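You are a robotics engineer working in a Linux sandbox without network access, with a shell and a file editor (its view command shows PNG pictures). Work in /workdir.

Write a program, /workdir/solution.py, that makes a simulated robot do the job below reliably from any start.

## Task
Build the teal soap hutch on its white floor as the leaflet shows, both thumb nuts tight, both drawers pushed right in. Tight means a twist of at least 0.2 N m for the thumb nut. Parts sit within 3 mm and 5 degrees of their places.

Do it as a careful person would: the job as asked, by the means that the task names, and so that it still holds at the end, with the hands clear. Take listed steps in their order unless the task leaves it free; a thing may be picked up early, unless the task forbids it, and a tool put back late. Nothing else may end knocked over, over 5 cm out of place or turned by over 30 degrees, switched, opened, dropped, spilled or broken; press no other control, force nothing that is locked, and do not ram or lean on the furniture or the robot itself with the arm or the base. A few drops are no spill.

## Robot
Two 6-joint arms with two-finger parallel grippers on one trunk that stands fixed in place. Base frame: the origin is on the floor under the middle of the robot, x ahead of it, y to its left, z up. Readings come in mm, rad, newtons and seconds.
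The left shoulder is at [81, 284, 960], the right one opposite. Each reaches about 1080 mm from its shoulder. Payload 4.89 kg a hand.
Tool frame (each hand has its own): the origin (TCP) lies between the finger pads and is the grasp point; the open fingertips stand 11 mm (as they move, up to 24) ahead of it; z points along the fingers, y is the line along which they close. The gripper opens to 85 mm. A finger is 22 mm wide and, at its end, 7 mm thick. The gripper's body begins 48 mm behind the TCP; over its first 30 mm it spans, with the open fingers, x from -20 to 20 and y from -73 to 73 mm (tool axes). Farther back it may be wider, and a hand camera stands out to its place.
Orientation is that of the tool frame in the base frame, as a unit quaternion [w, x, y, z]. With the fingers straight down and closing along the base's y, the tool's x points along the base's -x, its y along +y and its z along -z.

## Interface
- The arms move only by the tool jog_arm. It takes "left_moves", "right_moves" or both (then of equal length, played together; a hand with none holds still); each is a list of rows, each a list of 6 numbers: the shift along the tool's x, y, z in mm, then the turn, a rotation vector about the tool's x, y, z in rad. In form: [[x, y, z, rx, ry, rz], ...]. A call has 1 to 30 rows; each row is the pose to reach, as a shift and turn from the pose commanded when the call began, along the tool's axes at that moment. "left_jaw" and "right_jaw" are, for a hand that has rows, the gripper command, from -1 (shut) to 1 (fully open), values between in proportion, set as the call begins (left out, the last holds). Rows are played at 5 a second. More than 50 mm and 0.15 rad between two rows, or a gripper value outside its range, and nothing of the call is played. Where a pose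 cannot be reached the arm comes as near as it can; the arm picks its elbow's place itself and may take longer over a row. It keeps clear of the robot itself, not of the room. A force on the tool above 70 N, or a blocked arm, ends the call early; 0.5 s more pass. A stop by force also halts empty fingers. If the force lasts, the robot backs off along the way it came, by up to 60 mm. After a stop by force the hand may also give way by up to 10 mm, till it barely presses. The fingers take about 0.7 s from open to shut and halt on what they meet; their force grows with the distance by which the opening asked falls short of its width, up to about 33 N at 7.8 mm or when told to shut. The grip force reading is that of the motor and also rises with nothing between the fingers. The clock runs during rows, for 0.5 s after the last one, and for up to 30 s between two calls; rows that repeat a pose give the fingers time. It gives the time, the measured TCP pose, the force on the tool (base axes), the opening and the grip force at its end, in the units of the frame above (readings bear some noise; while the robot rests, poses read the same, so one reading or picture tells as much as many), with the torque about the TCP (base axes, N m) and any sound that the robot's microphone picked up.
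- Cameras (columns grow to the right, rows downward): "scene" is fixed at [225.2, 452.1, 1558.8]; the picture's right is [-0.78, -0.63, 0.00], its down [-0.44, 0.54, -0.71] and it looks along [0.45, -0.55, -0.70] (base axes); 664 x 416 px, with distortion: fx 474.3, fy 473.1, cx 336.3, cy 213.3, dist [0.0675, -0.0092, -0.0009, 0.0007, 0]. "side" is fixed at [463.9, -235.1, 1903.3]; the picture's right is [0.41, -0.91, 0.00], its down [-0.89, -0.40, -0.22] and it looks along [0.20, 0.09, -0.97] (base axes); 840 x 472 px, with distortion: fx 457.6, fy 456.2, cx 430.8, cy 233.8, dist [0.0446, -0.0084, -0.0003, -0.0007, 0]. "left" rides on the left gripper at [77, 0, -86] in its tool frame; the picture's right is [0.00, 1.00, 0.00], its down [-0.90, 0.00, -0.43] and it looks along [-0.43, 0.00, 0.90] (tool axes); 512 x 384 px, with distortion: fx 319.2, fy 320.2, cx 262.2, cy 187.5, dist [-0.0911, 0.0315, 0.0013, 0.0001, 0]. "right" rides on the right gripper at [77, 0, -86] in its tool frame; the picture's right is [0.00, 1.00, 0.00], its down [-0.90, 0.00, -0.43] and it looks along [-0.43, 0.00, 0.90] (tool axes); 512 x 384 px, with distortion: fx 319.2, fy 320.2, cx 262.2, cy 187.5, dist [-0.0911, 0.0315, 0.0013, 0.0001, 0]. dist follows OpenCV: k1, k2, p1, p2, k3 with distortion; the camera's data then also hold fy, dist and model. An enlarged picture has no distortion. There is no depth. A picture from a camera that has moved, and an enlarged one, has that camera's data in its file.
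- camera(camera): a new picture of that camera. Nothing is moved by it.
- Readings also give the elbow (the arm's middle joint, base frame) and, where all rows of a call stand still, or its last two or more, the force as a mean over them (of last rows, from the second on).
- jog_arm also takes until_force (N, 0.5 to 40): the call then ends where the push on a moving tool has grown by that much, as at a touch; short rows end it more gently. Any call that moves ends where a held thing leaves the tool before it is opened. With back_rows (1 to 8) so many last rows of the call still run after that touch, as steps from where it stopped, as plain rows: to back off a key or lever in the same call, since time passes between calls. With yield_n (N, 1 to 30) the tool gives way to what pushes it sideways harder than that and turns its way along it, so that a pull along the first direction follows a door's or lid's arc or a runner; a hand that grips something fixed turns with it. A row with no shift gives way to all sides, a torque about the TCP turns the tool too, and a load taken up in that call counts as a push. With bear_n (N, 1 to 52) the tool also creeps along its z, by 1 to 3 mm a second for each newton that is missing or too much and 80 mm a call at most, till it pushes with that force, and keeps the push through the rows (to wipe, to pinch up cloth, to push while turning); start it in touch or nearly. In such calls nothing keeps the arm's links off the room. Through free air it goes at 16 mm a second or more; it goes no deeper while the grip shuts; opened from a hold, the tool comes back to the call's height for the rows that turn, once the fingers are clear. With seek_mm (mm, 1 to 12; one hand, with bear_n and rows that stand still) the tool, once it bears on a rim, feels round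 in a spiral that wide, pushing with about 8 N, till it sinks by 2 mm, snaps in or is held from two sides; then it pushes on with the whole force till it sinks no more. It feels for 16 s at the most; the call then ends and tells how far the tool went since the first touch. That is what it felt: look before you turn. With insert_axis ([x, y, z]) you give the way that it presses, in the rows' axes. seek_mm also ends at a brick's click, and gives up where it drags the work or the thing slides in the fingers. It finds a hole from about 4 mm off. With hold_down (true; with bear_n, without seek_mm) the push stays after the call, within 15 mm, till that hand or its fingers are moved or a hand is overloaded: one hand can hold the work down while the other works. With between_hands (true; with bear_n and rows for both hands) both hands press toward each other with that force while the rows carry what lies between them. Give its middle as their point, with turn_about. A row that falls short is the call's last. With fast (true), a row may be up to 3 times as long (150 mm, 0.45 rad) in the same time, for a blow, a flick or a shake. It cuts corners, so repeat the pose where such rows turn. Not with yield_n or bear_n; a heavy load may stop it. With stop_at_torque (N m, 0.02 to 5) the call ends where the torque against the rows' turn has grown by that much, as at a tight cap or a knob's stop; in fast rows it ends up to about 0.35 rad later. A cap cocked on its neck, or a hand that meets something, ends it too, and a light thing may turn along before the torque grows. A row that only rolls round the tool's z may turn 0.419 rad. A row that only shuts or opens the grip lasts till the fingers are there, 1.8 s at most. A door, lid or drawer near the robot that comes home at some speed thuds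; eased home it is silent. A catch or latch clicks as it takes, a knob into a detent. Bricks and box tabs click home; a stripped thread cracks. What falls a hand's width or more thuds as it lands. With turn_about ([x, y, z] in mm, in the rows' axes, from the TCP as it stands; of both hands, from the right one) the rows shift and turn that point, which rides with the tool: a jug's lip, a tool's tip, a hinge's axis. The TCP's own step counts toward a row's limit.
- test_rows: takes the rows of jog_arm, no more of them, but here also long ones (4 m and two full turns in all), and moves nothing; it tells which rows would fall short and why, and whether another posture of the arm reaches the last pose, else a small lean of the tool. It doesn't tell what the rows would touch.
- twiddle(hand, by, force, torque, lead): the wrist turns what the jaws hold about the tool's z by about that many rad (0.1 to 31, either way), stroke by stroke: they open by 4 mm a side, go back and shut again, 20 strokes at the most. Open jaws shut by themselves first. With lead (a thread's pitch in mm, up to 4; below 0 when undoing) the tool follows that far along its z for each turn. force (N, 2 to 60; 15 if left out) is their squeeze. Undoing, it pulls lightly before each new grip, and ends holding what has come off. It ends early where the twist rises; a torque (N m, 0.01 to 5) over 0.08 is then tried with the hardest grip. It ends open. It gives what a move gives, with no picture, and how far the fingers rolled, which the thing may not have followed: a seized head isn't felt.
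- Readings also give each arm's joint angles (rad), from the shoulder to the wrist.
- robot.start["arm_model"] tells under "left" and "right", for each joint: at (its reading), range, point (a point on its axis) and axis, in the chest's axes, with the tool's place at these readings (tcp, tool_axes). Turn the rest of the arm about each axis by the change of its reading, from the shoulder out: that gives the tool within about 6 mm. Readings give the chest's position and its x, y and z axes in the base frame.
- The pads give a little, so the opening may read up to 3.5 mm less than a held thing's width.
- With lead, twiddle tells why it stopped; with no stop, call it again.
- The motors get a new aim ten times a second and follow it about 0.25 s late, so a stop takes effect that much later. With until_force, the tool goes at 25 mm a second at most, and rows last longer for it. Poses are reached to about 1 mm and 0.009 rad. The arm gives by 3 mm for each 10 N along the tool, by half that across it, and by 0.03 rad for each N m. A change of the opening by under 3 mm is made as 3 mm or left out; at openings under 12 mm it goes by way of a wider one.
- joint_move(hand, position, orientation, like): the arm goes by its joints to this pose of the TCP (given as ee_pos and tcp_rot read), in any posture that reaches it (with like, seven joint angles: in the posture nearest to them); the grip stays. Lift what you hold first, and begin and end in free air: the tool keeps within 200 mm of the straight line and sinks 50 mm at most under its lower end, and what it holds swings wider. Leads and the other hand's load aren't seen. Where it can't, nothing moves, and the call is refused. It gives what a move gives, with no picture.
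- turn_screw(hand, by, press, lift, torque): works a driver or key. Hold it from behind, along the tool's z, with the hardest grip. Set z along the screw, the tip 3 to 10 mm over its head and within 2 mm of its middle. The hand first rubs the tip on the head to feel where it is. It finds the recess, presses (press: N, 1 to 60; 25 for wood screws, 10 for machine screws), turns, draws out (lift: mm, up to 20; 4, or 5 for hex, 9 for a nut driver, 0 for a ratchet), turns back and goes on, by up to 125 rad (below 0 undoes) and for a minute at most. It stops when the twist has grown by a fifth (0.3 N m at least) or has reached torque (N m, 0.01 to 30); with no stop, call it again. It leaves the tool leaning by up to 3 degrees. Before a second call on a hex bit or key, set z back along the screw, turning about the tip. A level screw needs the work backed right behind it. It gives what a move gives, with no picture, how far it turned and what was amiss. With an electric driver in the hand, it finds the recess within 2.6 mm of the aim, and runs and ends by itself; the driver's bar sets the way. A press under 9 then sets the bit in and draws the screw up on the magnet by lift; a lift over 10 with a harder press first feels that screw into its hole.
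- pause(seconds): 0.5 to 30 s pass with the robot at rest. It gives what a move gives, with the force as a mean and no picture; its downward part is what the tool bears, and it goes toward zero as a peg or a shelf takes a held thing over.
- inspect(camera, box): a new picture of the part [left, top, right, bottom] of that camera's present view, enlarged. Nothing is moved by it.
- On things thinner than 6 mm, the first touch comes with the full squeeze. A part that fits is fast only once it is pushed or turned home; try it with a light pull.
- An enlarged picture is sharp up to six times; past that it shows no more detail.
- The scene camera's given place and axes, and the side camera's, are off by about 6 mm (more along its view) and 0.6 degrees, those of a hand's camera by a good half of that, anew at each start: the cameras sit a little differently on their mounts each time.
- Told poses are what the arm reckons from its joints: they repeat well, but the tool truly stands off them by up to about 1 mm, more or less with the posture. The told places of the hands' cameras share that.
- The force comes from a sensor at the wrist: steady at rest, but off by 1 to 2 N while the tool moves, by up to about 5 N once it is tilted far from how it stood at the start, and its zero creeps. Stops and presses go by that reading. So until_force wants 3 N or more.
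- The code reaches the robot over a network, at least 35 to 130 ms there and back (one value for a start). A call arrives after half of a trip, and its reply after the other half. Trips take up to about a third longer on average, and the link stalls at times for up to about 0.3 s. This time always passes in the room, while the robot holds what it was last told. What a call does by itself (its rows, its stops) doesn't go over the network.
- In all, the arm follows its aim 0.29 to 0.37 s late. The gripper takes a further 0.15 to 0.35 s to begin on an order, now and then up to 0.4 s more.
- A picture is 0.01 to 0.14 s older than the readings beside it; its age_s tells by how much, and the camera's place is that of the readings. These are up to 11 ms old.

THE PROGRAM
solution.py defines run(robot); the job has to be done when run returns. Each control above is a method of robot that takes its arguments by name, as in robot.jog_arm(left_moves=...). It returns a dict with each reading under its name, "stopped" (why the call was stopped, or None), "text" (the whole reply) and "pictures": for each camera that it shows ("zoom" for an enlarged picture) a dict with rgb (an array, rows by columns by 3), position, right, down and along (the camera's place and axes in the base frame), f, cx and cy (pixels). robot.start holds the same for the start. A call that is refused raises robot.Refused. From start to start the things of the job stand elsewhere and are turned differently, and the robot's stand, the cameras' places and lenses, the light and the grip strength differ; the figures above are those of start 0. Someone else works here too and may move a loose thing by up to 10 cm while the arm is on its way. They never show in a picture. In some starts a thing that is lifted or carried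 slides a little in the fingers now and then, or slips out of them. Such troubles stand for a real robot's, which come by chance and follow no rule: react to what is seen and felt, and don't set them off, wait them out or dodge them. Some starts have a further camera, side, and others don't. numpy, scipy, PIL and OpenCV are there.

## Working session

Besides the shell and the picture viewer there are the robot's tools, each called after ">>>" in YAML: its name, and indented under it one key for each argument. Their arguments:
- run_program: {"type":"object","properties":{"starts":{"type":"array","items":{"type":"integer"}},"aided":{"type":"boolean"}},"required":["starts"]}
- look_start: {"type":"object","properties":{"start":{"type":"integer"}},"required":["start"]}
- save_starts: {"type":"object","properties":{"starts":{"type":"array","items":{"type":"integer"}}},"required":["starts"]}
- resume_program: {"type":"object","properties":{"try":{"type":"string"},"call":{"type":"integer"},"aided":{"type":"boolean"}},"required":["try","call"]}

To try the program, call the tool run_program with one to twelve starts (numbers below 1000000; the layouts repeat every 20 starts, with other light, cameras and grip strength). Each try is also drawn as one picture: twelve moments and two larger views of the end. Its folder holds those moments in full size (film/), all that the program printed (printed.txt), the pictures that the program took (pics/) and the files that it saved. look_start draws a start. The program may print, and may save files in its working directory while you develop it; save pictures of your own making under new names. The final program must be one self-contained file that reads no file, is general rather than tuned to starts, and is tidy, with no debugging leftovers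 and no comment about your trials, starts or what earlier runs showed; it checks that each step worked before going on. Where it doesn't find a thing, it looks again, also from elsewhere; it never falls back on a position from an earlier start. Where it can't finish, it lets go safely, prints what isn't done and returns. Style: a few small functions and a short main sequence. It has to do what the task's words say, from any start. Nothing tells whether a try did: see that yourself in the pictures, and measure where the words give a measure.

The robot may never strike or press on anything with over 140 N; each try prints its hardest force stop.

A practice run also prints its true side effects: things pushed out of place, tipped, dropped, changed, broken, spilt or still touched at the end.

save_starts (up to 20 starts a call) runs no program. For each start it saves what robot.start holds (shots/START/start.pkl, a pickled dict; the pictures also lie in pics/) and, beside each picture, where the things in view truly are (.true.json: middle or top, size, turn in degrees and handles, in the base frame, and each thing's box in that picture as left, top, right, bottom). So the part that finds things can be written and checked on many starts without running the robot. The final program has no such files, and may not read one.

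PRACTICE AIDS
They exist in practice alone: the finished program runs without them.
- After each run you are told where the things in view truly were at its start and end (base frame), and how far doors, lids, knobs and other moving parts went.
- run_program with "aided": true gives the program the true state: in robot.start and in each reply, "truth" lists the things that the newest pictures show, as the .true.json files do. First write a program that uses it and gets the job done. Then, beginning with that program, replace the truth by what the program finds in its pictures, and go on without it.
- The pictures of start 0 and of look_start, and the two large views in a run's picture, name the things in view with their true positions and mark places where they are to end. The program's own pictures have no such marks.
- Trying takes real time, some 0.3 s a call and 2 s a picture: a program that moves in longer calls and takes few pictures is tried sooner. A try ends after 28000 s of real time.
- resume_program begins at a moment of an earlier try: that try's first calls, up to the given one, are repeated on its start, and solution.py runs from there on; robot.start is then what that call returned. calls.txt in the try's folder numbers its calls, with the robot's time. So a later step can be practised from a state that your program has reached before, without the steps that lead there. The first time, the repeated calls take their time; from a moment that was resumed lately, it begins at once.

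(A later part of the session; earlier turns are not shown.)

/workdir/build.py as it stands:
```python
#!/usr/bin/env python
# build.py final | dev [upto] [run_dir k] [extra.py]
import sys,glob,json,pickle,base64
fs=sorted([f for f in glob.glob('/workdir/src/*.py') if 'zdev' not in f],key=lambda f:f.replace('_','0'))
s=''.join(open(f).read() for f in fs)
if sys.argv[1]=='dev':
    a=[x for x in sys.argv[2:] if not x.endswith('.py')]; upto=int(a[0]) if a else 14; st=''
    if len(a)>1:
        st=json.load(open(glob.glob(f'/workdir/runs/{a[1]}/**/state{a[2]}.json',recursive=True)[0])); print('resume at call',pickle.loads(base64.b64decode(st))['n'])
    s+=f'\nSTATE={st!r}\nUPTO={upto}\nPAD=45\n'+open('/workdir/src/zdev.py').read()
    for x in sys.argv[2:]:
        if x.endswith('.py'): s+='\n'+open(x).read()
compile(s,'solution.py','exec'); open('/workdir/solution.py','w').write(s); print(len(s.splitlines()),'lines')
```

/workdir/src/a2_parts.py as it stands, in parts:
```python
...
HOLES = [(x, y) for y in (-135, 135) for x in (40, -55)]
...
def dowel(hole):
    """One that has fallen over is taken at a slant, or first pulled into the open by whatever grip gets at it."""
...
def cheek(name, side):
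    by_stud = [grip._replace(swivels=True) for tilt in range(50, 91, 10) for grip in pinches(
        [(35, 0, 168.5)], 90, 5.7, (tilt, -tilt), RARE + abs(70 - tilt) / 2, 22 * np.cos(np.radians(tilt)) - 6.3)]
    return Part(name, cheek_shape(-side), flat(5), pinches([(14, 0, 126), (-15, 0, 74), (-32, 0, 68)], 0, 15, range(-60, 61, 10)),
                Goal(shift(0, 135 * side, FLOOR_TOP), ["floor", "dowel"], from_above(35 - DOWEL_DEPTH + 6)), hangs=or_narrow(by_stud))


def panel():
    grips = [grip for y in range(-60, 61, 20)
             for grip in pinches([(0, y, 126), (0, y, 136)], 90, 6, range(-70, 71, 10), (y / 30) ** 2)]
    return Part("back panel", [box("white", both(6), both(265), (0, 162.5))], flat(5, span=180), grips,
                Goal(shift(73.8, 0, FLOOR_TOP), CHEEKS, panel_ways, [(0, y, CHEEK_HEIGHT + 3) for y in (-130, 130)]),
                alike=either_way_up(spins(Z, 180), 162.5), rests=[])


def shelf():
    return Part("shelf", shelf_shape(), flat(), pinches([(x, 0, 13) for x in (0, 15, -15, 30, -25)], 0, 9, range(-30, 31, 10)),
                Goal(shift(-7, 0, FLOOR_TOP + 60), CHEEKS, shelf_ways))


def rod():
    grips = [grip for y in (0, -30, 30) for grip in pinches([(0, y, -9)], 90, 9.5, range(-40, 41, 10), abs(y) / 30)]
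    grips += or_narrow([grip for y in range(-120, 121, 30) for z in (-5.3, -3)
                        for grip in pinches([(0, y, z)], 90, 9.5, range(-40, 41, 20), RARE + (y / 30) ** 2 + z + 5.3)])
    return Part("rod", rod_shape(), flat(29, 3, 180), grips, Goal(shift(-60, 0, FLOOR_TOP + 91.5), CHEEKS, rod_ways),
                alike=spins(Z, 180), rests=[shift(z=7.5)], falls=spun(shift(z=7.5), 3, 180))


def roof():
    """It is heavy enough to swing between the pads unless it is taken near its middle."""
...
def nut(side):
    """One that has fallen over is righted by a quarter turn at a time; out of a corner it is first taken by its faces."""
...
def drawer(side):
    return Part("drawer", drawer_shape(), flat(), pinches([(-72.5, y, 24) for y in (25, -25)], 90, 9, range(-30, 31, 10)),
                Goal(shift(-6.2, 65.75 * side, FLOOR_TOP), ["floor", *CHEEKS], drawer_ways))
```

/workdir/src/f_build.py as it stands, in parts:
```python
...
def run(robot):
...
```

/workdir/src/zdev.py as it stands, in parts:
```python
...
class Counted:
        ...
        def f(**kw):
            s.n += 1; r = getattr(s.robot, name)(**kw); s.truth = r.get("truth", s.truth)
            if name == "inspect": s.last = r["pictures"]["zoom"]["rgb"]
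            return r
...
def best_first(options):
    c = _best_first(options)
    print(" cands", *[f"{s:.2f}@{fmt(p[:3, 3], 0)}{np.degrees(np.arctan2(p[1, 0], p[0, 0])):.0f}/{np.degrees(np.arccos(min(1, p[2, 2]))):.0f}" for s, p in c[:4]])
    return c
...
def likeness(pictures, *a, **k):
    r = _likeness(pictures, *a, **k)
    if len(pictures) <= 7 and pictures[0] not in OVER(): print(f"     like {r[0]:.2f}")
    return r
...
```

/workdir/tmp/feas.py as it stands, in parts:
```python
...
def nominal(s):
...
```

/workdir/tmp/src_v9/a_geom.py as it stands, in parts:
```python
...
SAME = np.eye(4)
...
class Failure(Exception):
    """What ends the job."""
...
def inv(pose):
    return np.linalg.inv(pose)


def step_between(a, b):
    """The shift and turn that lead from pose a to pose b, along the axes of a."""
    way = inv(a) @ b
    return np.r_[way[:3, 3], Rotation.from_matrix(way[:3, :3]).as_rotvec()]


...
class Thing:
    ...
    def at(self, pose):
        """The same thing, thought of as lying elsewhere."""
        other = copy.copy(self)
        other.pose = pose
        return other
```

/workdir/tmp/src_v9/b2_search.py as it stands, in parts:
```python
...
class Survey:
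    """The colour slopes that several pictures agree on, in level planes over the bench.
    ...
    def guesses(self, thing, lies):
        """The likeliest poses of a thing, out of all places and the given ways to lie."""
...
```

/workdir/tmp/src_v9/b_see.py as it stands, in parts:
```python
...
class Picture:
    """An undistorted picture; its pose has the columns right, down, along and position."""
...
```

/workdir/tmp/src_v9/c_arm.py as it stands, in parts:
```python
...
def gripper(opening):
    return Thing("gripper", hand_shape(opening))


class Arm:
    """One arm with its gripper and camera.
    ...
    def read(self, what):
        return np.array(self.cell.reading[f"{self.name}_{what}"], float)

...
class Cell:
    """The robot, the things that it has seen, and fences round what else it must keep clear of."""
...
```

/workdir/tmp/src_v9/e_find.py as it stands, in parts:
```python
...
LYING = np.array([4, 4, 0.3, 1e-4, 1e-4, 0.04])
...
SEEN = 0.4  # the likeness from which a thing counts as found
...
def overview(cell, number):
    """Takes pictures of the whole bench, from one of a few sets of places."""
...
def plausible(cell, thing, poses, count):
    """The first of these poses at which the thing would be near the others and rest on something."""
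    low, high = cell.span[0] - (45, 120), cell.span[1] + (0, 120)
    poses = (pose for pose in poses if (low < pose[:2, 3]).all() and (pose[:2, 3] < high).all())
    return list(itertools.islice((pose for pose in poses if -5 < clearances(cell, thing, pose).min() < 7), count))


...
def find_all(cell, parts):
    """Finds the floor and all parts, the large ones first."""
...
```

```bash
cd /workdir; cat tmp/feas.py | head -40; cat tmp/ov.py; sed -n 1,254p src/c_arm.py
```

```text
from lib import *
class C(Cell):
    def __init__(s): pass
import os; ONLY=[x for x in os.environ.get('ONLY','').split(',') if x]
def nominal(s):
    c=C(); c.reading=pickle.load(open(f'/workdir/shots/{s}/start.pkl','rb')); c.arms=[Arm(c,'left',1),Arm(c,'right',-1)]
    F=shift(*FL[s],740); c.floor=Thing('floor',floor_shape(),F); T=layout(s)
    P=lambda t:shift(*t['centre'][:2],740)@turn(Z,t['yaw']+90)
    get=lambda n:sorted([t for t in T if t['name']==n],key=lambda t:t['centre'][1])
    parts=[]
    def add(p,pose): p.pose=pose; parts.append(p)
    for h,y in zip(HOLES,PEGS): add(dowel(h),F@shift(-200,355+y,5))
    add(cheek('right cheek',-1),F@shift(-20,279.5,5)); add(cheek('left cheek',1),F@shift(-20,349.5,5))
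    add(panel(),F@shift(-15,415,5)@turn(Z,90))
    for t in get('divided shelf')[:1]: add(shelf(),P(t))
    add(rod(),F@shift(-5,215,29)@turn(Z,90))
    for t in get('hutch roof')[:1]: add(roof(),P(t))
    for t,side in zip(get('thumb nut'),(-1,1)): add(nut(side),P(t))
    for t,side in zip(get('token drawer')[::-1],(1,-1)): add(drawer(side),P(t)@shift(8.5))
    c.things=[c.floor,Thing('dowel strip',strip_shape(),F@shift(-200,355,5)),Thing('comb',comb_shape(),parts[4].pose),Thing('rests',rests_shape(),parts[8].pose)]+parts
    c.fences=[Thing("leaflet", [box("white", (200, 400), both(1400), (0, 280))], F)]; c.unseen=[]; settle(c,parts)
    return c,parts
def show(p,pl):
    a=pl.arm; tk=p.pose@pl.take@pl.grip.pose; tilt=np.degrees(np.arccos(-pl.grip.pose[2,2])); lean=np.degrees(np.arccos(min(1,pl.way.held[0][2,2])))
    return f'{p.name[:6]}:{a.name[0]} c{pl.cost:.0f} y{pl.grip.point[1]:.0f} t{tilt:.0f} l{lean:.0f} sp{a.spare(tk):.0f}/{min(a.spare(w@pl.grip.pose) for w in pl.way.held+list(pl.way.after)):.0f}'+(' '+pl.way.finish.__name__ if p.name=='back panel' else '')
if __name__=='__main__':
  for s in map(int,sys.argv[1:]):
    c,parts=nominal(s); o=f'{s} {FL[s]}'; t0=time.time()
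    def move(pl,p):
        global o
        o+=f' | DETOUR {pl.way.finish.__name__} {show(p,pl)} by {pl.goal.pose[:2,3]-p.pose[:2,3]} yaw {np.degrees(np.arctan2(pl.goal.pose[1,0],pl.goal.pose[0,0])):.0f} {time.time()-t0:.0f}s'; p.pose=pl.goal.pose
    try:
        pl=way_aside(c,parts[9],parts[:9])
        if pl: move(pl,parts[9])
        for p in parts:
            if not ONLY or p.name in ONLY:
                pl=way_home(c,p)
                if pl.goal is not p.home: move(pl,p); pl=way_home(c,p)
                if p.name!='dowel' or pl.cost>8: o+=' | '+show(p,pl)
            p.pose=p.home.pose
def overlay(p, things, scene, k=1):
    im = p.rgb[:, :, ::-1].copy(); r = render(p, things + [t for t in scene if t not in things])
    for t in things:
        pts, px, ac, st, ap = outline(p, t, r)
        if not len(pts): continue
        o, w = nearest_peaks(contrast(p, px, ac, st, 4), np.zeros(len(px)), 0.8)
        for q, ww in zip(px, w):
            u, v = np.round(q).astype(int); im[v, u] = (0, 255, 0) if ww > 0.2 else (0, 0, 255)
    return im[::-1, ::-1]


# ---------------------------------------------------------------- the arms

UPPER_ARM, FOREARM, WRIST_OFFSET, WRIST_LINK, WRIST_TO_TCP = 425, 392, 134, 100, 242
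WIDE = 85.0


@functools.lru_cache
def gripper(opening):
    return Thing("gripper", hand_shape(opening))


class Arm:
    """One arm with its gripper and camera.

    Its posture is told by six numbers: the bearing, radius and height of the wrist, seen from
    the shoulder, and the pitch, lean and roll of the tool.
    """

    def __init__(self, cell, name, side):
        self.cell, self.name, self.side = cell, name, side
        self.shoulder = shift(*cell.reading["chest position"]) @ shift(60, 420 * side)
        self.lens = Picture(cell.reading["pictures"][name], SAME)
        self.camera, self.mount = inv(self.pose) @ self.lens.pose, SAME
        self.aim, self.load, self.grip = self.pose, None, None
        self.rest = shift(430, 470 * side, BENCH + 420) @ fingers_down(0, 10)

    def read(self, what):
        return np.array(self.cell.reading[f"{self.name}_{what}"], float)

    @property
    def pose(self):
        pose = shift(*self.read("ee_pos"))
        pose[:3, :3] = Rotation.from_quat(np.roll(self.read("tcp_rot"), -1)).as_matrix()
        return pose

    @property
    def opening(self):
        return float(self.read("opening").clip(0, WIDE))

    @property
    def other(self):
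        return next(arm for arm in self.cell.arms if arm is not self)

    def posture(self, pose):
        x, y, z = placed(inv(self.shoulder) @ pose, -WRIST_TO_TCP * Z)
        radius = np.sqrt(max(x * x + y * y - WRIST_OFFSET ** 2, 1))
        bearing = np.degrees(np.arctan2(y, x) + self.side * np.arctan2(WRIST_OFFSET, radius))
        axes = turn(Z, -bearing) @ pose @ turn(Y, 180)
        angles = np.arctan2(axes[0, 2], axes[2, 2]), np.arcsin(-axes[1, 2].clip(-1, 1)), np.arctan2(axes[1, 0], axes[1, 1])
        return np.r_[bearing, radius - WRIST_LINK * np.cos(angles[0]), z + WRIST_LINK * np.sin(angles[0]), np.degrees(angles)]

    def chain(self, posture):
        """The tool's pose in a posture, and balls (centre and radius) that fill out the arm."""
        bearing, radius, height, pitch, lean, roll = posture
        plane, across = self.shoulder @ turn(Z, bearing), -self.side * WRIST_OFFSET
        link = plane @ shift(radius, across, height) @ turn(Y, pitch)
        hand = link @ shift(WRIST_LINK) @ turn(X, lean) @ turn(Z, roll) @ turn(Y, 180) @ shift(z=WRIST_TO_TCP)
        span = np.hypot(radius, height)
        rise = np.arctan2(height, radius) + np.arccos(min((span ** 2 + UPPER_ARM ** 2 - FOREARM ** 2) / (2 * span * UPPER_ARM), 1))
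        elbow, wrist = UPPER_ARM * np.array([np.cos(rise), 0, np.sin(rise)]), np.array([radius, 0, height])
        centres = np.vstack([placed(plane, np.linspace(0.4 * elbow, elbow, 5) + across * Y), placed(plane, np.linspace(elbow, wrist, 8)),
                             placed(plane, np.linspace(wrist - 0.15 * across * Y, wrist + 0.7 * across * Y, 4)),
                             placed(link, np.outer((-20, 25, 70), X)),
                             placed(hand, np.outer((-265, -220, -175, -130), Z))])
        return hand, np.c_[centres, np.repeat([50, 62, 50], [12, 5, 7])]

    def spare(self, pose):
        """About how many mm the arm has to spare in this pose; below 0 it is out of reach."""
        bearing, radius, height, pitch, lean, roll = self.posture(pose)
        return min(UPPER_ARM + FOREARM - np.hypot(radius, height), radius - 220, placed(pose, -WRIST_TO_TCP * Z)[0] - 200,
                   6 * (173.5 - abs(roll)), 6 * (72 - abs(lean)), 6 * (70 - abs(pitch + 20)), 6 * (80 - abs(bearing)))

    def balls(self, pose):
        hand = [(0, 0, -10, 45), (0, 35, -70, 45), (0, -35, -70, 45), (70, 0, -98, 35)]
        return np.vstack([self.chain(self.posture(pose))[1], [(*placed(pose, ball[:3]), ball[3]) for ball in hand]])

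    def gaps(self, pose, opening, things, load=None, balls=None):
        """The room that the arm and its load, at this pose, leave to the bench, to things and to balls."""
        dots = [placed(pose, gripper(round(opening)).dots)]
        dots += [load.at(pose @ inv(self.grip)).points()] if load else []
        body = np.vstack([np.insert(np.vstack(dots), 3, 0, axis=1), self.chain(self.posture(pose))[1]])
        low, high = body[:, :3] - body[:, 3:], body[:, :3] + body[:, 3:]
        gaps = [low[:, 2].min() - BENCH]
        for thing in things:
            corners = placed(thing.pose, thing.corners)
            close = body[((low < corners.max(0) + 50) & (high > corners.min(0) - 50)).all(1)]
            gaps.append((thing.distance(close[:, :3]) - close[:, 3]).min() if len(close) else np.inf)
        if balls is not None:
            gaps.append((cdist(body[:, :3], balls[:, :3]) - body[:, 3:] - balls[:, 3]).min() - 65)
        return np.array(gaps)

    def call(self, control, **options):
        reading = self.cell.reading
        try:
            reading.update(getattr(self.cell.robot, control)(**options))
        except self.cell.robot.Refused as refusal:
            raise Trouble(f"the {self.name} arm refused: {refusal}")
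        for arm in self.cell.arms:
            if arm.load and (arm.opening < 2 or "left the tool" in reading["text"]):
                part, arm.load, self.aim = arm.load, None, self.pose
                arm.jaws(arm.opening + 10)
                raise Trouble(f"the {part.name} slipped out of the fingers")
            if arm.load:
                arm.load.pose = arm.pose @ inv(arm.grip)
        return reading["stopped"] or ("out of reach" if "out of reach" in reading["text"] else None)

    def play(self, poses, opening=None, **options):
        """Moves the tool through the poses, one a row; gives why it was stopped, if it was."""
        if opening is not None:
            options[f"{self.name}_jaw"] = float(np.clip(2 * opening / WIDE - 1, -1, 1))
        for k in range(0, len(poses), 30):
            rows = [step_between(self.aim, pose).tolist() for pose in poses[k:k + 30]]
            stopped = self.call("jog_arm", **{f"{self.name}_moves": rows}, **options)
            self.aim = self.pose if stopped or "bear_n" in options else self.aim @ twist(rows[-1])
            if stopped:
                return stopped
        return None

    def slide(self, goal, stride=25.0, **options):
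        """Moves the tool in a straight line, by stride a row."""
        step = step_between(self.aim, goal)
        count = int(max(np.linalg.norm(step[:3]), np.linalg.norm(step[3:]) * 300) / stride) + 1
        return self.play([self.aim @ twist(step * k / count) for k in range(1, count + 1)], **options)

    def sync(self):
        """In free air the tool stands near its aim; this keeps the aim as reckoned from drifting."""
        self.aim = self.aim @ twist(0.3 * step_between(self.aim, self.pose))

    def jaws(self, opening):
        self.play([self.aim] * 3, opening)

    def bypasses(self, goal):
        """Postures that lead to the goal, higher up or nearer to the robot than the straight way, each list with its cost."""
        ends, options = np.array([self.posture(self.aim), self.posture(goal)]), []
        for up, back, level in itertools.product((0, 50, 110, 180, 260), (0, 90, 190), (False, True)):
            vias = ends + [0, -back, up, 0, 0, 0]
            if level:
                vias[:, 1:3] = np.c_[np.minimum(ends[:, 1], vias[:, 1].max()), np.maximum(ends[:, 2], vias[:, 2].min())]
            cost = np.abs(vias - ends).sum() / 600
            vias[:, 1] = np.minimum(vias[:, 1], np.sqrt(np.maximum((UPPER_ARM + FOREARM - 12) ** 2 - vias[:, 2] ** 2, 0)))
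            options.append((cost, [ends[0], *vias, ends[1]] if cost else ends))
        return sorted(options, key=lambda option: option[0])[1:]

    def risk(self, pose, gaps):
        """What it costs to pass a pose with these gaps. A load is carried well clear of things, but low and over the bench."""
        if not self.load:
            return np.exp(1.5 - gaps / 7).sum()
        inside = placed(pose @ inv(self.grip), self.load.corners.mean(0))[0] - self.cell.span[0][0]
        return np.exp(2.7 - gaps / 11).sum() + max(gaps[0] - 70, 0) / 200 + np.exp(1.3 - inside / 15)

    def route(self, goal):
        """Rows that lead to the goal, over and in front of what is in the way, or None."""
        things, balls = self.cell.obstacles(self.load), self.other.balls(self.other.pose)
        needed = np.minimum(self.gaps(self.aim, self.opening, things, self.load, balls) - 0.5, 2)
        best, least = None, np.inf
        for cost, postures in self.bypasses(goal):
            poses = self.rows_through(postures) if cost < least else []
            for pose in poses[:-1]:
                gaps = self.gaps(pose, self.opening, things, self.load, balls)
                cost += self.risk(pose, gaps) if (gaps > needed).all() else np.inf
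                if cost >= least:
                    break
            if cost < least:
                best, least = poses, cost
        return best

    def rows_through(self, postures):
        poses = []
        for a, b in zip(postures, postures[1:]):
            marks = [self.chain(posture)[0] for posture in np.linspace(a, b, 9)]
            longest = max(max(np.array(apart(*pair)) / (36, 6.5)) for pair in zip(marks, marks[1:]))
            poses += [self.chain(posture)[0] for posture in np.linspace(a, b, int(8 * longest) + 2)[1:]]
        return poses

    def travel(self, goal, opening=None):
        """Takes the tool through free air to the goal; the other arm makes room if it has to."""
        poses = self.route(goal)
        stopped = self.play(poses + [goal], opening) if poses else "no free way"
        if stopped in ("no free way", "out of reach") and not self.other.load and self.other.park():
            return self.travel(goal, opening)
        if not stopped and apart(self.pose, goal)[0] > 4:
            self.aim = self.pose
            stopped = self.slide(goal, 5)
        if stopped:
            raise Blocked(f"the {self.name} arm did not get there: {stopped}")
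        self.sync()

    def park(self):
        """Takes the arm out of the way; tells whether it had to move."""
        if apart(self.pose, self.rest)[0] < 20 or not self.route(self.rest):
            return False
        self.travel(self.rest, WIDE)
        return True

    def snap(self, points=None, detail=1.0):
        """A picture by this hand's camera, enlarged to show the points; at detail 1, a mm fills about 4 pixels at most."""
        low, high = np.zeros(2), self.lens.size
        if points is not None:
            self.lens.pose = self.pose @ self.camera
            pixels, depth = self.lens.project(points)
            pixels = pixels.clip(0, high)
            half = np.maximum(np.ptp(pixels, axis=0) / 2 + 10, high * np.clip(42 / detail / depth.mean(), 1 / 12, 1))
            middle = (pixels.min(0) + pixels.max(0)) / 2
            low, high = np.maximum(middle - half, 0), np.minimum(middle + half, high)
        reply = self.cell.robot.inspect(camera=self.name, box=[int(v) for v in (*low, *high)])
        picture = Picture(reply["pictures"]["zoom"], self.mount)
        picture.hands = [gripper(round(arm.opening)).at(arm.pose) for arm in self.cell.arms]
        return picture

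    def eye_pose(self, target, yaw, pitch, distance):
        """The tool's pose from which the camera sees the target a little off the fingers."""
        sight = self.camera @ turn(X, 5)
        pose = fingers_down(yaw, pitch - np.degrees(np.arccos(sight[2, 2])))
        return shift(*(target - placed(pose @ sight, distance * Z))) @ pose

    def watch(self, points, way, distance=420.0, keep_off=()):
        """Takes the camera to where it has a free view of the points, from about the given way."""
        target, options = points.mean(0), []
        balls = np.vstack([self.other.balls(pose) for pose in (self.other.pose, *keep_off)])
        for yaw, pitch, far in itertools.product(range(-135, 136, 15), (15, 30, 42, 54, 66), (1, 1.3, 1.7, 2.2)):
            pose = self.eye_pose(target, yaw, pitch, far * distance)
            if self.spare(pose) > 25:
                eye = (pose @ self.camera)[:3, 3]
                rays = np.linspace(points, eye, 20)[2:]
                hidden = (cdist(rays.reshape(-1, 3), balls[:, :3]) < balls[:, 3]).any(1).reshape(len(rays), -1)
                for thing in self.cell.things:
                    hidden |= (thing.distance(rays.reshape(-1, 3)) < 0).reshape(hidden.shape)
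                cost = 1 - unit(target - eye) @ unit(way) + 0.3 * far + hidden.any(0).mean()
                options.append((cost + apart(self.pose, pose)[0] / 4000, len(options), pose))
        for _, _, pose in sorted(options):
            if self.gaps(pose, WIDE, self.cell.obstacles(), balls=balls).min() > 25 and self.route(pose):
                with contextlib.suppress(Blocked):
                    return self.travel(pose, WIDE)
        raise Trouble(f"the {self.name} camera finds no view")


class Cell:
    """The robot, the things that it has seen, and fences round what else it must keep clear of."""

    def __init__(self, robot):
        self.robot, self.reading = robot, dict(robot.start)
        self.arms = [Arm(self, "left", 1), Arm(self, "right", -1)]
        self.floor = Thing("floor", floor_shape())
        self.things, self.hutch, self.fences, self.span = [], [self.floor], [], (AREA_LOW, AREA_LOW + CELL * AREA_CELLS)
        self.unseen = [Thing("unseen", [box("bench", (550, 1200), both(2000), (0, 200))], shift(z=BENCH))]
        self.shots, self.first_shots = {arm: [] for arm in self.arms}, {}

    def others(self, but):
        return [thing for thing in self.things if thing is not but]

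    def obstacles(self, but=None):
        return self.others(but) + self.fences + self.unseen
```

View /workdir/runs/034_start271/pics/004_zoom.png

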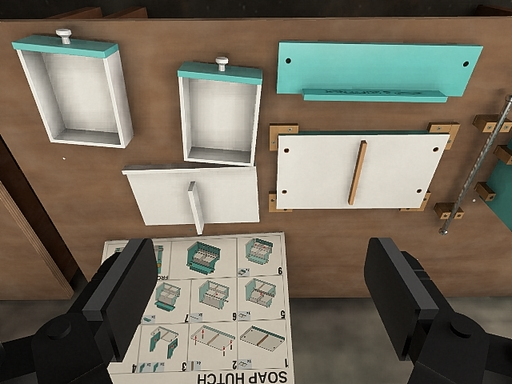

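```bash
cd /workdir; python build.py dev >/dev/null; cat tmp/lib.py | head -30; cat > tmp/r271.py <<'E'
from feas import *
import cv2,json,glob
exec(open("ov.py").read())
S=int(sys.argv[1]); D=glob.glob(f'/workdir/runs/*_start{S}')[0]
fs=sorted(glob.glob(f'{D}/pics/*_zoom.png'))
c0,_=nominal(S%20); cam=c0.arms[0].camera
def load(f,mount):
    d=json.load(open(f[:-3]+'json')); d['rgb']=cv2.imread(f)[:,:,::-1]
    p=Picture(d,mount); p.rgb=d['rgb']; p.hands=[gripper(85).at(Picture(d,SAME).pose@inv(cam))]; return p
it=iter(fs)
G=run.__globals__
def snap(self,points=None,detail=1):
    return load(next(it),self.mount)
Arm.snap=snap; Arm.travel=lambda *a,**k:None; Arm.park=lambda *a:False; Arm.watch=lambda *a,**k:None
c=Cell(type('R',(),{'start':pickle.load(open(f'/workdir/shots/{S%20}/start.pkl','rb'))}))
def find(cell, thing, lies):
    for number in (1, 2, None):
        survey = Survey(sum(cell.shots.values(), []), cell.things)
        options = best_first(likeness(survey.pictures, thing.at(pose), cell.things, LYING, wobble=(1.5, 0.004))
                             for pose in plausible(cell, thing, survey.guesses(thing, lies), 5))
        print(thing.name,number,[(round(s,2),p[:3,3].round().tolist()) for s,p in options],flush=True)
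        if options and options[0][0] > SEEN:
            thing.pose = options[0][1]
            return cell.things.append(thing)
        if number:
            overview(cell, number)
    raise Failure(f"the {thing.name} was not found")
G['find']=find
parts=[*(dowel(h) for h in HOLES),cheek('right cheek',-1),cheek('left cheek',1),panel(),shelf(),rod(),roof(),nut(-1),nut(1),drawer(1),drawer(-1)]
try: find_all(c,parts)
except Failure as e: print(e)
pickle.dump((c.things,c.shots[c.arms[0]],c.shots[c.arms[1]]),open(f'r{S}.pkl','wb'))
E
cd tmp; time OMP_NUM_THREADS=1 python r271.py 271
```

```text
import glob,pickle,time,json,sys
for f in sorted(glob.glob('/workdir/src/[a-y]_*.py')+glob.glob('/workdir/src/[a-y][0-9]_*.py'),key=lambda f:f.replace('_','0')): exec(compile(open(f).read(),f,'exec'))
np.set_printoptions(precision=1,suppress=True,linewidth=170)
def layout(s):
    T={}
    for f in glob.glob(f'/workdir/shots/{s}/**/*.true.json',recursive=True):
        for t in json.load(open(f))['things']: T[(t['name'],tuple(t['centre']))]=t
    return list(T.values())
FL={}
for ss,f in (((0,1,4,9,13),(850,-130)),((2,3,6,8,10,11,15),(850,-80)),((5,7,14,19),(850,-280)),((12,),(900,-180)),((16,17),(900,-80)),((18,),(900,-130))):
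    for s in ss: FL[s]=f
floor 1 [(np.float64(0.78), [852.0, -78.0, 740.0]), (np.float64(0.57), [852.0, -77.0, 740.0]), (np.float64(0.31), [851.0, -98.0, 740.0]), (np.float64(0.25), [852.0, -6.0, 740.0]), (np.float64(0.2), [852.0, -40.0, 740.0])]
roof 1 [(np.float64(0.81), [660.0, -83.0, 740.0]), (np.float64(0.52), [663.0, -82.0, 740.0]), (np.float64(0.35), [660.0, -101.0, 740.0]), (np.float64(0.34), [660.0, -63.0, 740.0]), (np.float64(0.25), [659.0, -131.0, 740.0])]
shelf 1 [(np.float64(0.87), [911.0, -394.0, 740.0]), (np.float64(0.87), [908.0, -394.0, 740.0]), (np.float64(0.52), [923.0, -394.0, 740.0]), (np.float64(0.47), [908.0, -393.0, 740.0]), (np.float64(0.33), [697.0, -600.0, 740.0])]
drawer 1 [(np.float64(0.94), [692.0, -541.0, 740.0]), (np.float64(0.92), [730.0, -325.0, 740.0]), (np.float64(0.7), [731.0, -325.0, 740.0]), (np.float64(0.63), [693.0, -541.0, 740.0]), (np.float64(0.33), [689.0, -560.0, 740.0])]
drawer 1 [(np.float64(0.92), [730.0, -325.0, 740.0]), (np.float64(0.7), [731.0, -325.0, 740.0]), (np.float64(0.41), [728.0, -342.0, 740.0]), (np.float64(0.39), [762.0, -328.0, 740.0]), (np.float64(0.37), [732.0, -300.0, 740.0])]
comb 1 [(np.float64(0.82), [834.0, 202.0, 745.0]), (np.float64(0.38), [853.0, 201.0, 745.0]), (np.float64(0.28), [834.0, 271.0, 745.0]), (np.float64(0.27), [916.0, 200.0, 745.0]), (np.float64(0.25), [885.0, 201.0, 745.0])]
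thumb nut 1 [(np.float64(0.74), [647.0, 156.0, 740.0]), (np.float64(0.63), [612.0, 223.0, 740.0]), (np.float64(0.25), [656.0, 345.0, 740.0]), (np.float64(0.22), [655.0, 241.0, 740.0]), (np.float64(0.21), [653.0, 205.0, 740.0])]
thumb nut 1 [(np.float64(0.63), [612.0, 223.0, 740.0]), (np.float64(0.25), [656.0, 345.0, 740.0]), (np.float64(0.22), [655.0, 241.0, 740.0]), (np.float64(0.21), [653.0, 205.0, 740.0]), (np.float64(0.21), [655.0, 311.0, 740.0])]
rests 1 [(np.float64(0.76), [846.0, 135.0, 769.0]), (np.float64(0.32), [874.0, 135.0, 769.0]), (np.float64(0.3), [815.0, 135.0, 769.0]), (np.float64(0.3), [786.0, 135.0, 769.0]), (np.float64(0.26), [697.0, 135.0, 769.0])]
dowel strip 1 [(np.float64(0.9), [652.0, 275.0, 745.0]), (np.float64(0.51), [660.0, 274.0, 745.0]), (np.float64(0.46), [653.0, 245.0, 745.0]), (np.float64(0.33), [725.0, 345.0, 745.0]), (np.float64(0.23), [721.0, 371.0, 745.0])]Traceback (most recent call last):
  File "/workdir/tmp/r271.py", line 32, in <module>
    pickle.dump((c.things,c.shots[c.arms[0]],c.shots[c.arms[1]]),open(f'r{S}.pkl','wb'))
    ~~~~~~~~~~~^^^^^^^^^^^^^^^^^^^^^^^^^^^^^^^^^^^^^^^^^^^^^^^^^^^^^^^^^^^^^^^^^^^^^^^^^
AttributeError: Can't get local object 'from_above.<locals>.<lambda>'

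real	1m9.992s
user	1m8.365s
sys	0m0.460s
```

```bash
cd /workdir; python - <<'E'
import cv2,numpy as np
ims=[cv2.imread(f'runs/034_start271/pics/{n:03d}_zoom.png')[::-1,::-1] for n in (3,8,13,16,19,21)]
ims=[cv2.resize(i,(512,384)) for i in ims]
cv2.imwrite('tmp/v.png',np.vstack([np.hstack(ims[:3]),np.hstack(ims[3:])]))
E
```

```text
(no output)
```

View /workdir/tmp/v.png

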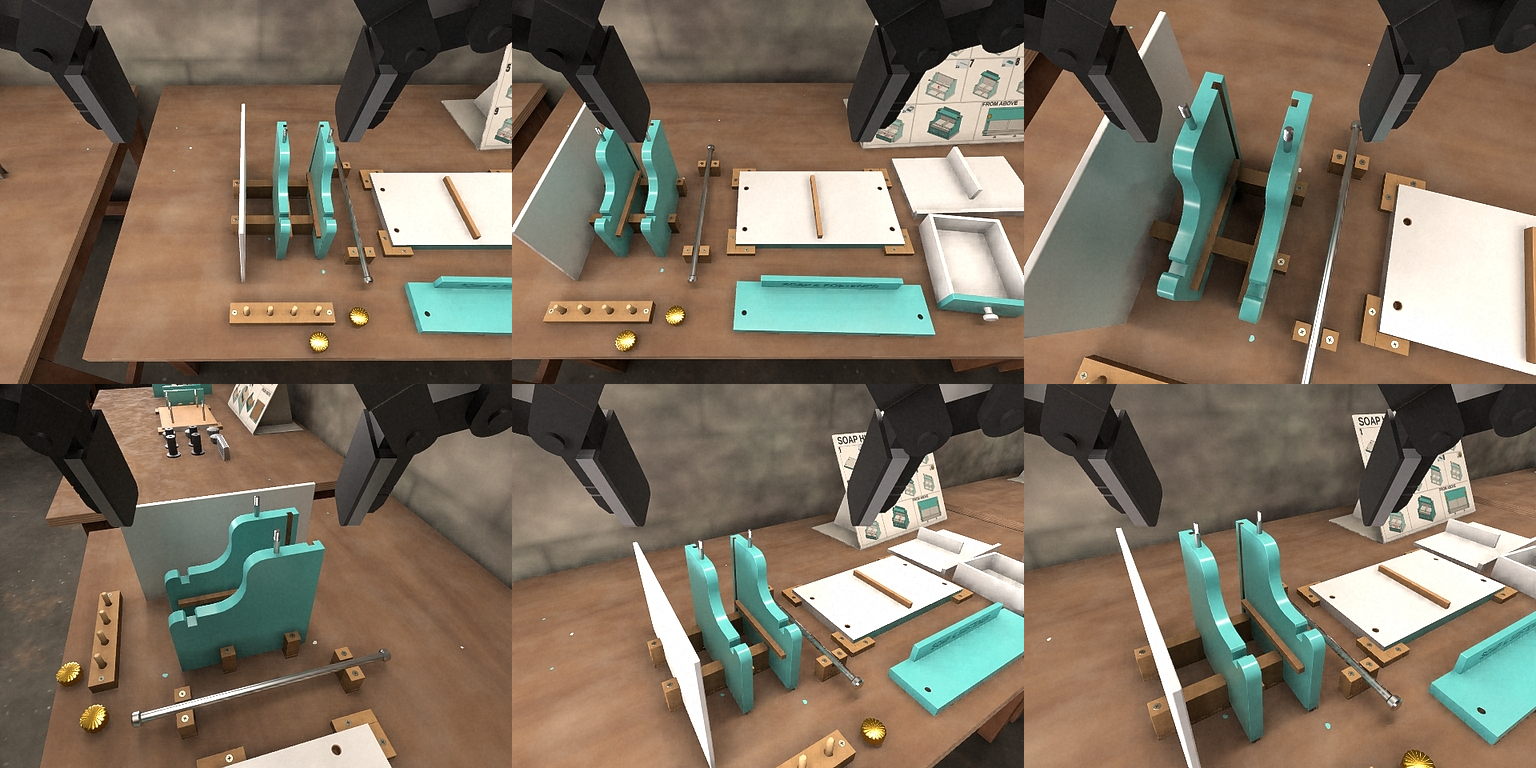

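```bash
cd /workdir; python build.py final; diff runs/034_start271/solution.py solution.py; python - <<'E'
import cv2,numpy as np
ims=[cv2.imread(f'runs/034_start271/pics/{n:03d}_zoom.png')[::-1,::-1] for n in (26,28,31,33,37,42,47,52,53)]
ims=[cv2.resize(i,(512,384)) for i in ims]
cv2.imwrite('tmp/v.png',np.vstack([np.hstack(ims[:3]),np.hstack(ims[3:6]),np.hstack(ims[6:])]))
E
cat runs/034_start271/pics/003_zoom.json
```

```text
1817 lines
263,265c263,265
< # names of the things that take it there and a function that gives the ways in for a grip. A way holds the part's
< # poses, seen from the goal, up to where a function takes over to finish, those that the hand then goes on to, and
< # those of a helping hand.
---
> # names of the things that take it there, a function that gives the ways in for a grip, and mouths that want a close
> # look. A way holds the part's poses, seen from the goal, up to where a function takes over to finish, those that the
> # hand then goes on to, and those of a helping hand.
267c267
< Goal = collections.namedtuple("Goal", "pose mates ways")
---
> Goal = collections.namedtuple("Goal", "pose mates ways mouths", defaults=[()])
343,345c343,345
<     """The panel is set into the mouths of its grooves leaning, one corner after the other, and drawn against their
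<     front walls. An arm that is too short to hold it upright then pushes it upright with loosened fingers, and the
<     other hand lets it down."""
---
>     """The leaning panel is set on the cheeks one corner after the other, rubbed inward till that drops into its groove,
>     and drawn against the groove's front wall. An arm that is too short to hold it upright then pushes it upright with
>     loosened fingers, and the other hand lets it down."""
347,349c347,349
<         sideways = (-2.5, -2.5, -2.5, -2.5, 2.5, 3, 3.5, 2.5)
<         left = ((2, 7), (2, -2), (-3.5, -2), (-1, -3.5), (-1, -3.5), (-1, -3.5), (-1.5, -3.5), (-1.5, -3.5))
<         right = ((2, 13), (2, 4.5), (2, 4.5), (2, 4), (2, 4), (2, -2.5), (-4, -3), (-1.5, -4.5))
---
>         sideways = (-0.5, -0.5, -2, -1, 1, 1, 2.5, 1, 0)
>         left = ((3, 7), (3, -2), (1.5, -2), (-3, -2.5), (-1, -3.5), (-1, -3.5), (-1, -3.5), (-1.5, -3.5), (-4, -3.5))
>         right = ((3, 13), (3, 4.5), (3, 4.5), (3, 4.5), (3, 4), (3, -2), (1.5, -2.5), (-3, -3), (-4, -3.5))
408c408,409
<                 Goal(shift(73.8, 0, FLOOR_TOP), CHEEKS, panel_ways), alike=either_way_up(spins(Z, 180), 162.5), rests=[])
---
>                 Goal(shift(73.8, 0, FLOOR_TOP), CHEEKS, panel_ways, [(0, y, CHEEK_HEIGHT + 3) for y in (-130, 130)]),
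>                 alike=either_way_up(spins(Z, 180), 162.5), rests=[])
1480,1486c1481,1484
< def measure(cell, plan, part, guesses, thorough=False):
<     """Measures the part against the things that take it; tells whether it was seen.
< 
<     Guesses are poses with their spreads, the likeliest first; a long list is sifted by colour. Both cameras
<     take a picture; to be thorough the free one takes another from a right angle.
<     """
<     points, free = surroundings(part, [pose for pose, _ in guesses]), plan.arm.other
---
> def photograph(cell, plan, part, poses, thorough):
>     """Pictures by both cameras of the part, which is in one of the poses, lined up with the hutch. To be thorough
>     the free camera takes more from a right angle, and close-ups of the goal's mouths."""
>     points, free = surroundings(part, poses), plan.arm.other
1488a1487,1488
>         mouths = [placed(plan.goal.pose, [mouth]) for mouth in plan.goal.mouths]
>         pictures += map(free.snap, mouths)
1490c1490
<         pictures.append(free.snap(points, part.detail))
---
>         pictures += [free.snap(points, part.detail), *map(free.snap, mouths)]
1491a1492,1500
>     return pictures
> 
> 
> def measure(cell, plan, part, guesses, thorough=False):
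>     """Measures the part against the things that take it; tells whether it was seen.
> 
>     Guesses are poses with their spreads, the likeliest first; a long list is sifted by colour.
>     """
>     pictures = photograph(cell, plan, part, [pose for pose, _ in guesses], thorough)
1612a1622,1638
> def footing(cell, plan):
>     """Measures the leaning panel and the cheeks, which give a little. Tells for each foot how far it is behind the front
>     wall of its groove, in from the cheek's face, and below its top."""
>     part, cheeks, feet = plan.arm.load, [thing for thing in cell.hutch if thing.name in CHEEKS], []
>     pictures = photograph(cell, plan, part, [part.pose], thorough=True)
>     with imagined({cheek: cheek.pose for cheek in cheeks}):
>         for scale in (2, 1):
>             spreads = {part: scale * np.repeat([2, 0.015], 3), **dict.fromkeys(cheeks, np.array([0.7, 0.7, 0.05, 0.008, 0.001, 0.003]))}
>             found = fit(pictures, cell.things, spreads, [cell.floor], wobble=(0.7, 0.001))[0]
>         for cheek, side in zip(cheeks, (-1, 1)):
>             corners = placed(inv(cheek.pose) @ part.pose, part.corners)
>             x, y, z = min(corners, key=lambda corner: abs(corner[1]) + corner[2])
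>             feet.append((x - 70.5, side * y + 7.5, CHEEK_HEIGHT - z))
>     plan.arm.grip = inv(part.pose) @ plan.arm.pose
>     return np.array(feet) * (found[part] > SEEN)
> 
> 
1614,1617c1640,1644
<     """Tells whether both corners of the leaning panel are seen in the grooves."""
<     seen = measure_grip(cell, plan) < np.inf
<     heights = placed(inv(plan.goal.pose) @ plan.arm.load.pose, plan.arm.load.corners)[:, 2]
<     return seen and heights.reshape(2, 2, 2).min((0, 2)).max() < CHEEK_HEIGHT - 1.6
---
>     """Tells whether both feet of the panel, though drawn forward, stay in their grooves; if so, eases that pull."""
>     if not (footing(cell, plan) > (-1, 2, 1)).all():
>         return False
>     plan.arm.slide(shift(3, 0, -0.5) @ plan.arm.aim, 1.5)
>     return True
{"position": [520.7, 329.5, 1227.6], "right": [0.0015, 1.0, 0.0015], "down": [0.7908, -0.0021, 0.6121], "along": [0.6121, 0.0003, -0.7908], "f": 298.8, "cx": 262.3, "cy": 188.2, "age_s": 0.019}
```

View /workdir/tmp/v.png

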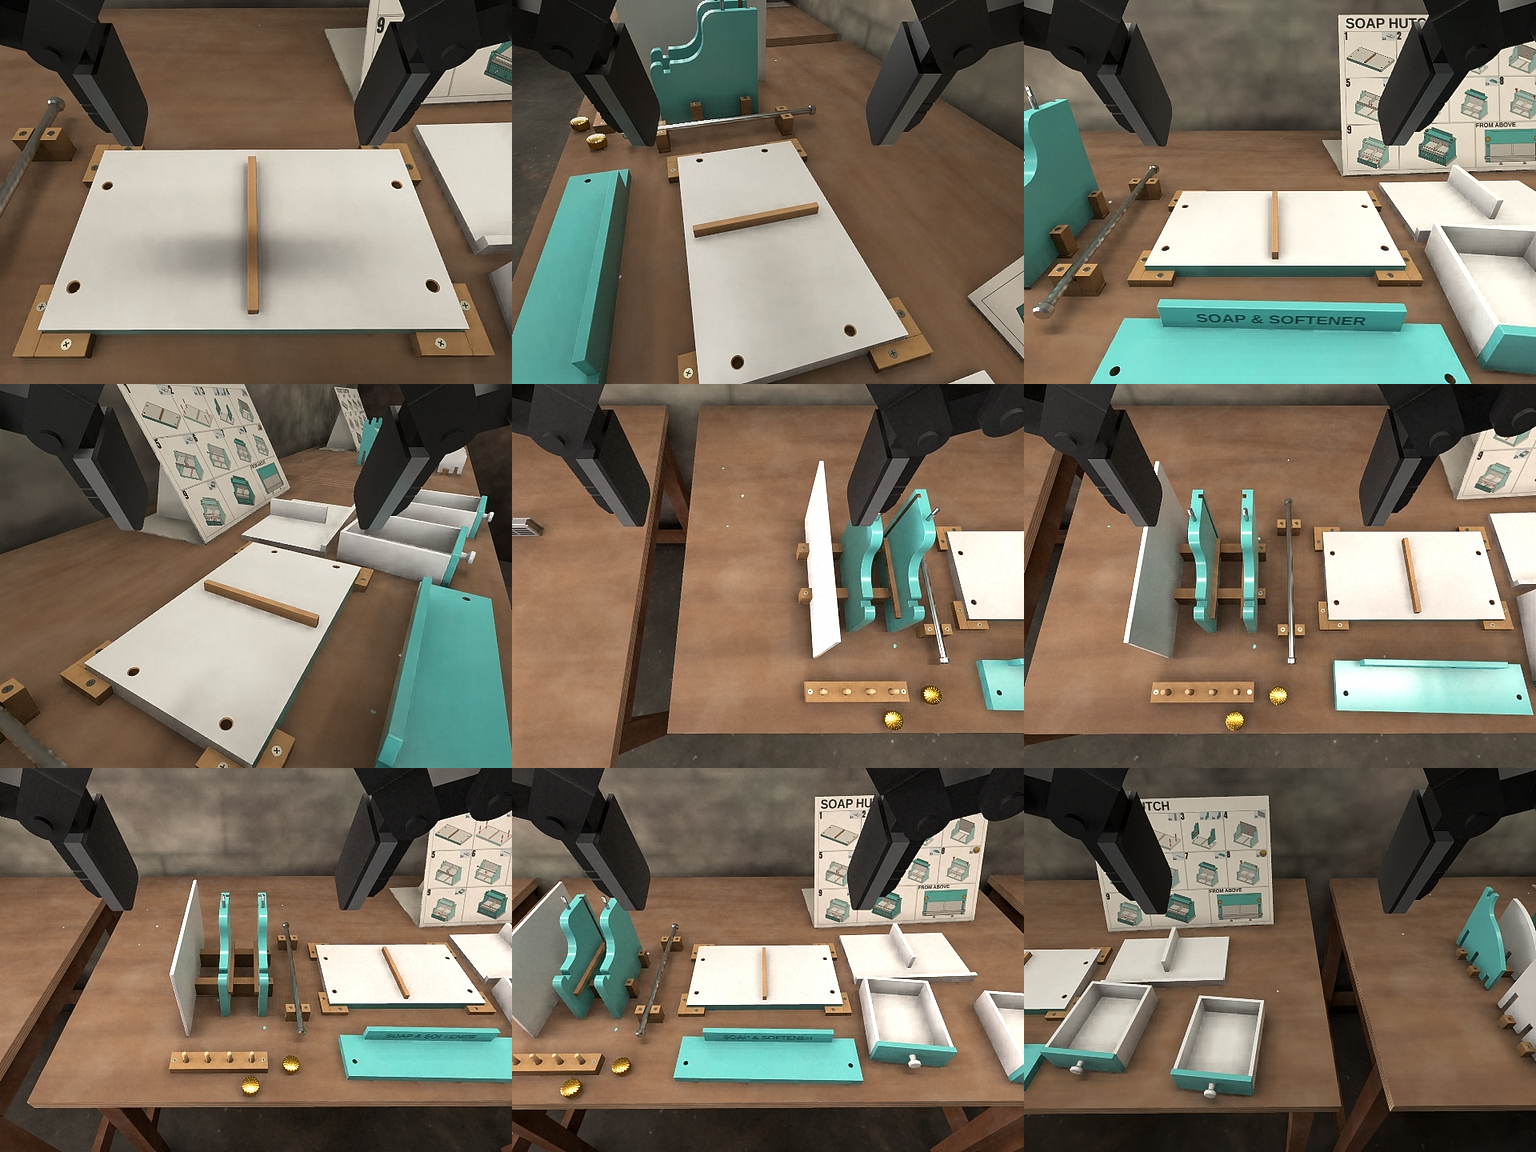

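```bash
cd /workdir; cat > tmp/fA.py <<'E'
def find(cell, thing, lies):
    for number in (1, 2, None):
        survey = Survey(sum(cell.shots.values(), []), cell.things)
        options = best_first(likeness(survey.pictures, thing.at(pose), cell.things, LYING, wobble=(1.5, 0.004))
                             for pose in plausible(cell, thing, survey.guesses(thing, lies), 5))
        print(thing.name,number,[(round(float(s),2),p[:3,3].round().tolist()) for s,p in options],flush=True)
        if thing.name=='thumb nut':
            print(' raw',[p[:3,3].round().tolist() for p in itertools.islice(survey.guesses(thing,lies),8)])
            print(' mounts',[step_between(SAME,a.mount).round(4).tolist() for a in cell.arms],[(t.name,t.pose[:3,3].round(1).tolist()) for t in cell.things])
        if options and options[0][0] > SEEN:
            thing.pose = options[0][1]
            return cell.things.append(thing)
        if number:
            overview(cell, number)
    raise Failure(f"the {thing.name} was not found")
def run(robot):
    cell=Cell(robot)
    parts=[*(dowel(h) for h in HOLES),cheek('right cheek',-1),cheek('left cheek',1),panel(),shelf(),rod(),roof(),nut(-1),nut(1),drawer(1),drawer(-1)]
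    try: find_all(cell,parts)
    except Failure as e: print(e)
E
python build.py dev 0 tmp/fA.py; grep -n "def run" -A22 src/f_build.py; grep -n "def nut" -A16 src/a2_parts.py
```

```text
1978 lines
391:def run(robot):
392-    cell = Cell(robot)
393-    parts = [*map(dowel, HOLES), cheek("right cheek", -1), cheek("left cheek", 1), panel(), shelf(), rod(), roof(),
394-             nut(-1), nut(1), drawer(1), drawer(-1)]
395-    try:
396-        find_all(cell, parts)
397-        handle(cell, parts[9], functools.partial(way_aside, built=parts[:9]))
398-        for part in parts:
399-            handle(cell, part, way_home)
400-            part.pose = part.home.pose
401-            cell.hutch.append(part)
402-    except Failure as failure:
403-        print(f"Stopped: {failure}. Not done:", ", ".join(part.name for part in parts if part not in cell.hutch))
404-    for arm in cell.arms:
405-        stand_clear(arm)
61:def nut_shape():
62-    return [peg("brass", (0, 0), 18.3, 2, 0, 4.8), turned("brass", (0, 0), (27, 27, 22.5), (4.8, 15.7, 16.8))]
63-
64-
65-def drawer_shape():
66-    return [box("teal", (-77, -68), both(121), (0, 49.3)), box("white", (71, 77), both(109), (0, 45)),
67-            *(box("white", (-68, 77), (s * 54.5, s * 60.5), (0, 45)) for s in (-1, 1)),
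68-            box("white", (-68, 71), both(109), (0, 4)),
69-            peg("white", (0, 27), 9, 0, -88.5, -77), peg("white", (0, 27), 17, 0, -94, -88.5)]
70-
71-
72-def fingertip(opening):
73-    """How far the fingertips stand ahead of the TCP."""
74-    return np.sqrt(57 ** 2 - (opening / 2 - 5) ** 2) - 32.6
75-
76-
77-def hand_shape(opening):
--
199:def nut_ways(grip):
200-    """The hand screws the nut down in strokes, the longer the better."""
201-    return [Way(120 / half, [shift(z=z) @ turn(Z, half) for z in (16, 6.5)], screw_on,
202-                [turn(Z, half * k) for k in (1, 0.5, 0, -0.5, -1)]) for half in (30, 45, 60)]
203-
204-
205-def either_way_up(turns, height):
206-    return [*turns, *(spin @ turn_at(height / 2 * Z, X, 180) for spin in turns)]
207-
208-
209-def dowel(hole):
210-    """One that has fallen over is taken at a slant, or first pulled into the open by whatever grip gets at it."""
211-    lying = shift(z=4) @ turn(Y, 90) @ shift(z=-17.5)
212-    slanted = [grip for z in (12, 2, -8) for tilt in (45, 60, 75, 90)
213-               for grip in pinches([(0, 0, z)], 0, 8, (tilt, -tilt), RARE, 22 * np.cos(np.radians(tilt)) - 3.3)[:2]]
214-    skewed = [grip._replace(cost=grip.cost + abs(angle) / 4, play=6 + abs(angle) / 2.5, skew=turn_at(grip.point + 14 * Z, X, angle))
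215-              for grip in slanted for angle in (-40, -25, 25, 40)]
--
261:def nut(side):
262-    """One that has fallen over is righted by a quarter turn at a time; out of a corner it is first taken by its faces."""
263-    edgeways, over = shift(z=13.5) @ turn(Y, 90) @ shift(z=-10), turn_at(8.4 * Z, X, 180)
264-    slanted = pinches([(0, 0, 2.5)], 0, 27, (45, -45), RARE, 3.5)
265-    by_faces = regripped(edgeways, pinches([(-1.6, 0, 6)], 90, 16.8, range(-40, 41, 20), RARE + 4))
266-    return Part("thumb nut", nut_shape(), flat(span=1),
267-                or_narrow(pinches([(0, 0, 4)], 0, 27, range(-40, 41, 10))[:9] + slanted + regripped(over, slanted) + by_faces),
268-                Goal(shift(35, 135 * side, FLOOR_TOP + CHEEK_HEIGHT + 15), CHEEKS, nut_ways),
269-                alike=spins(Z, 15), rests=[SAME, edgeways], falls=[SAME, over, *spun(edgeways, 30, 360)], detail=0.45)
270-
271-
272-def drawer(side):
273-    return Part("drawer", drawer_shape(), flat(), pinches([(-72.5, y, 24) for y in (25, -25)], 90, 9, range(-30, 31, 10)),
274-                Goal(shift(-6.2, 65.75 * side, FLOOR_TOP), ["floor", *CHEEKS], drawer_ways))
```

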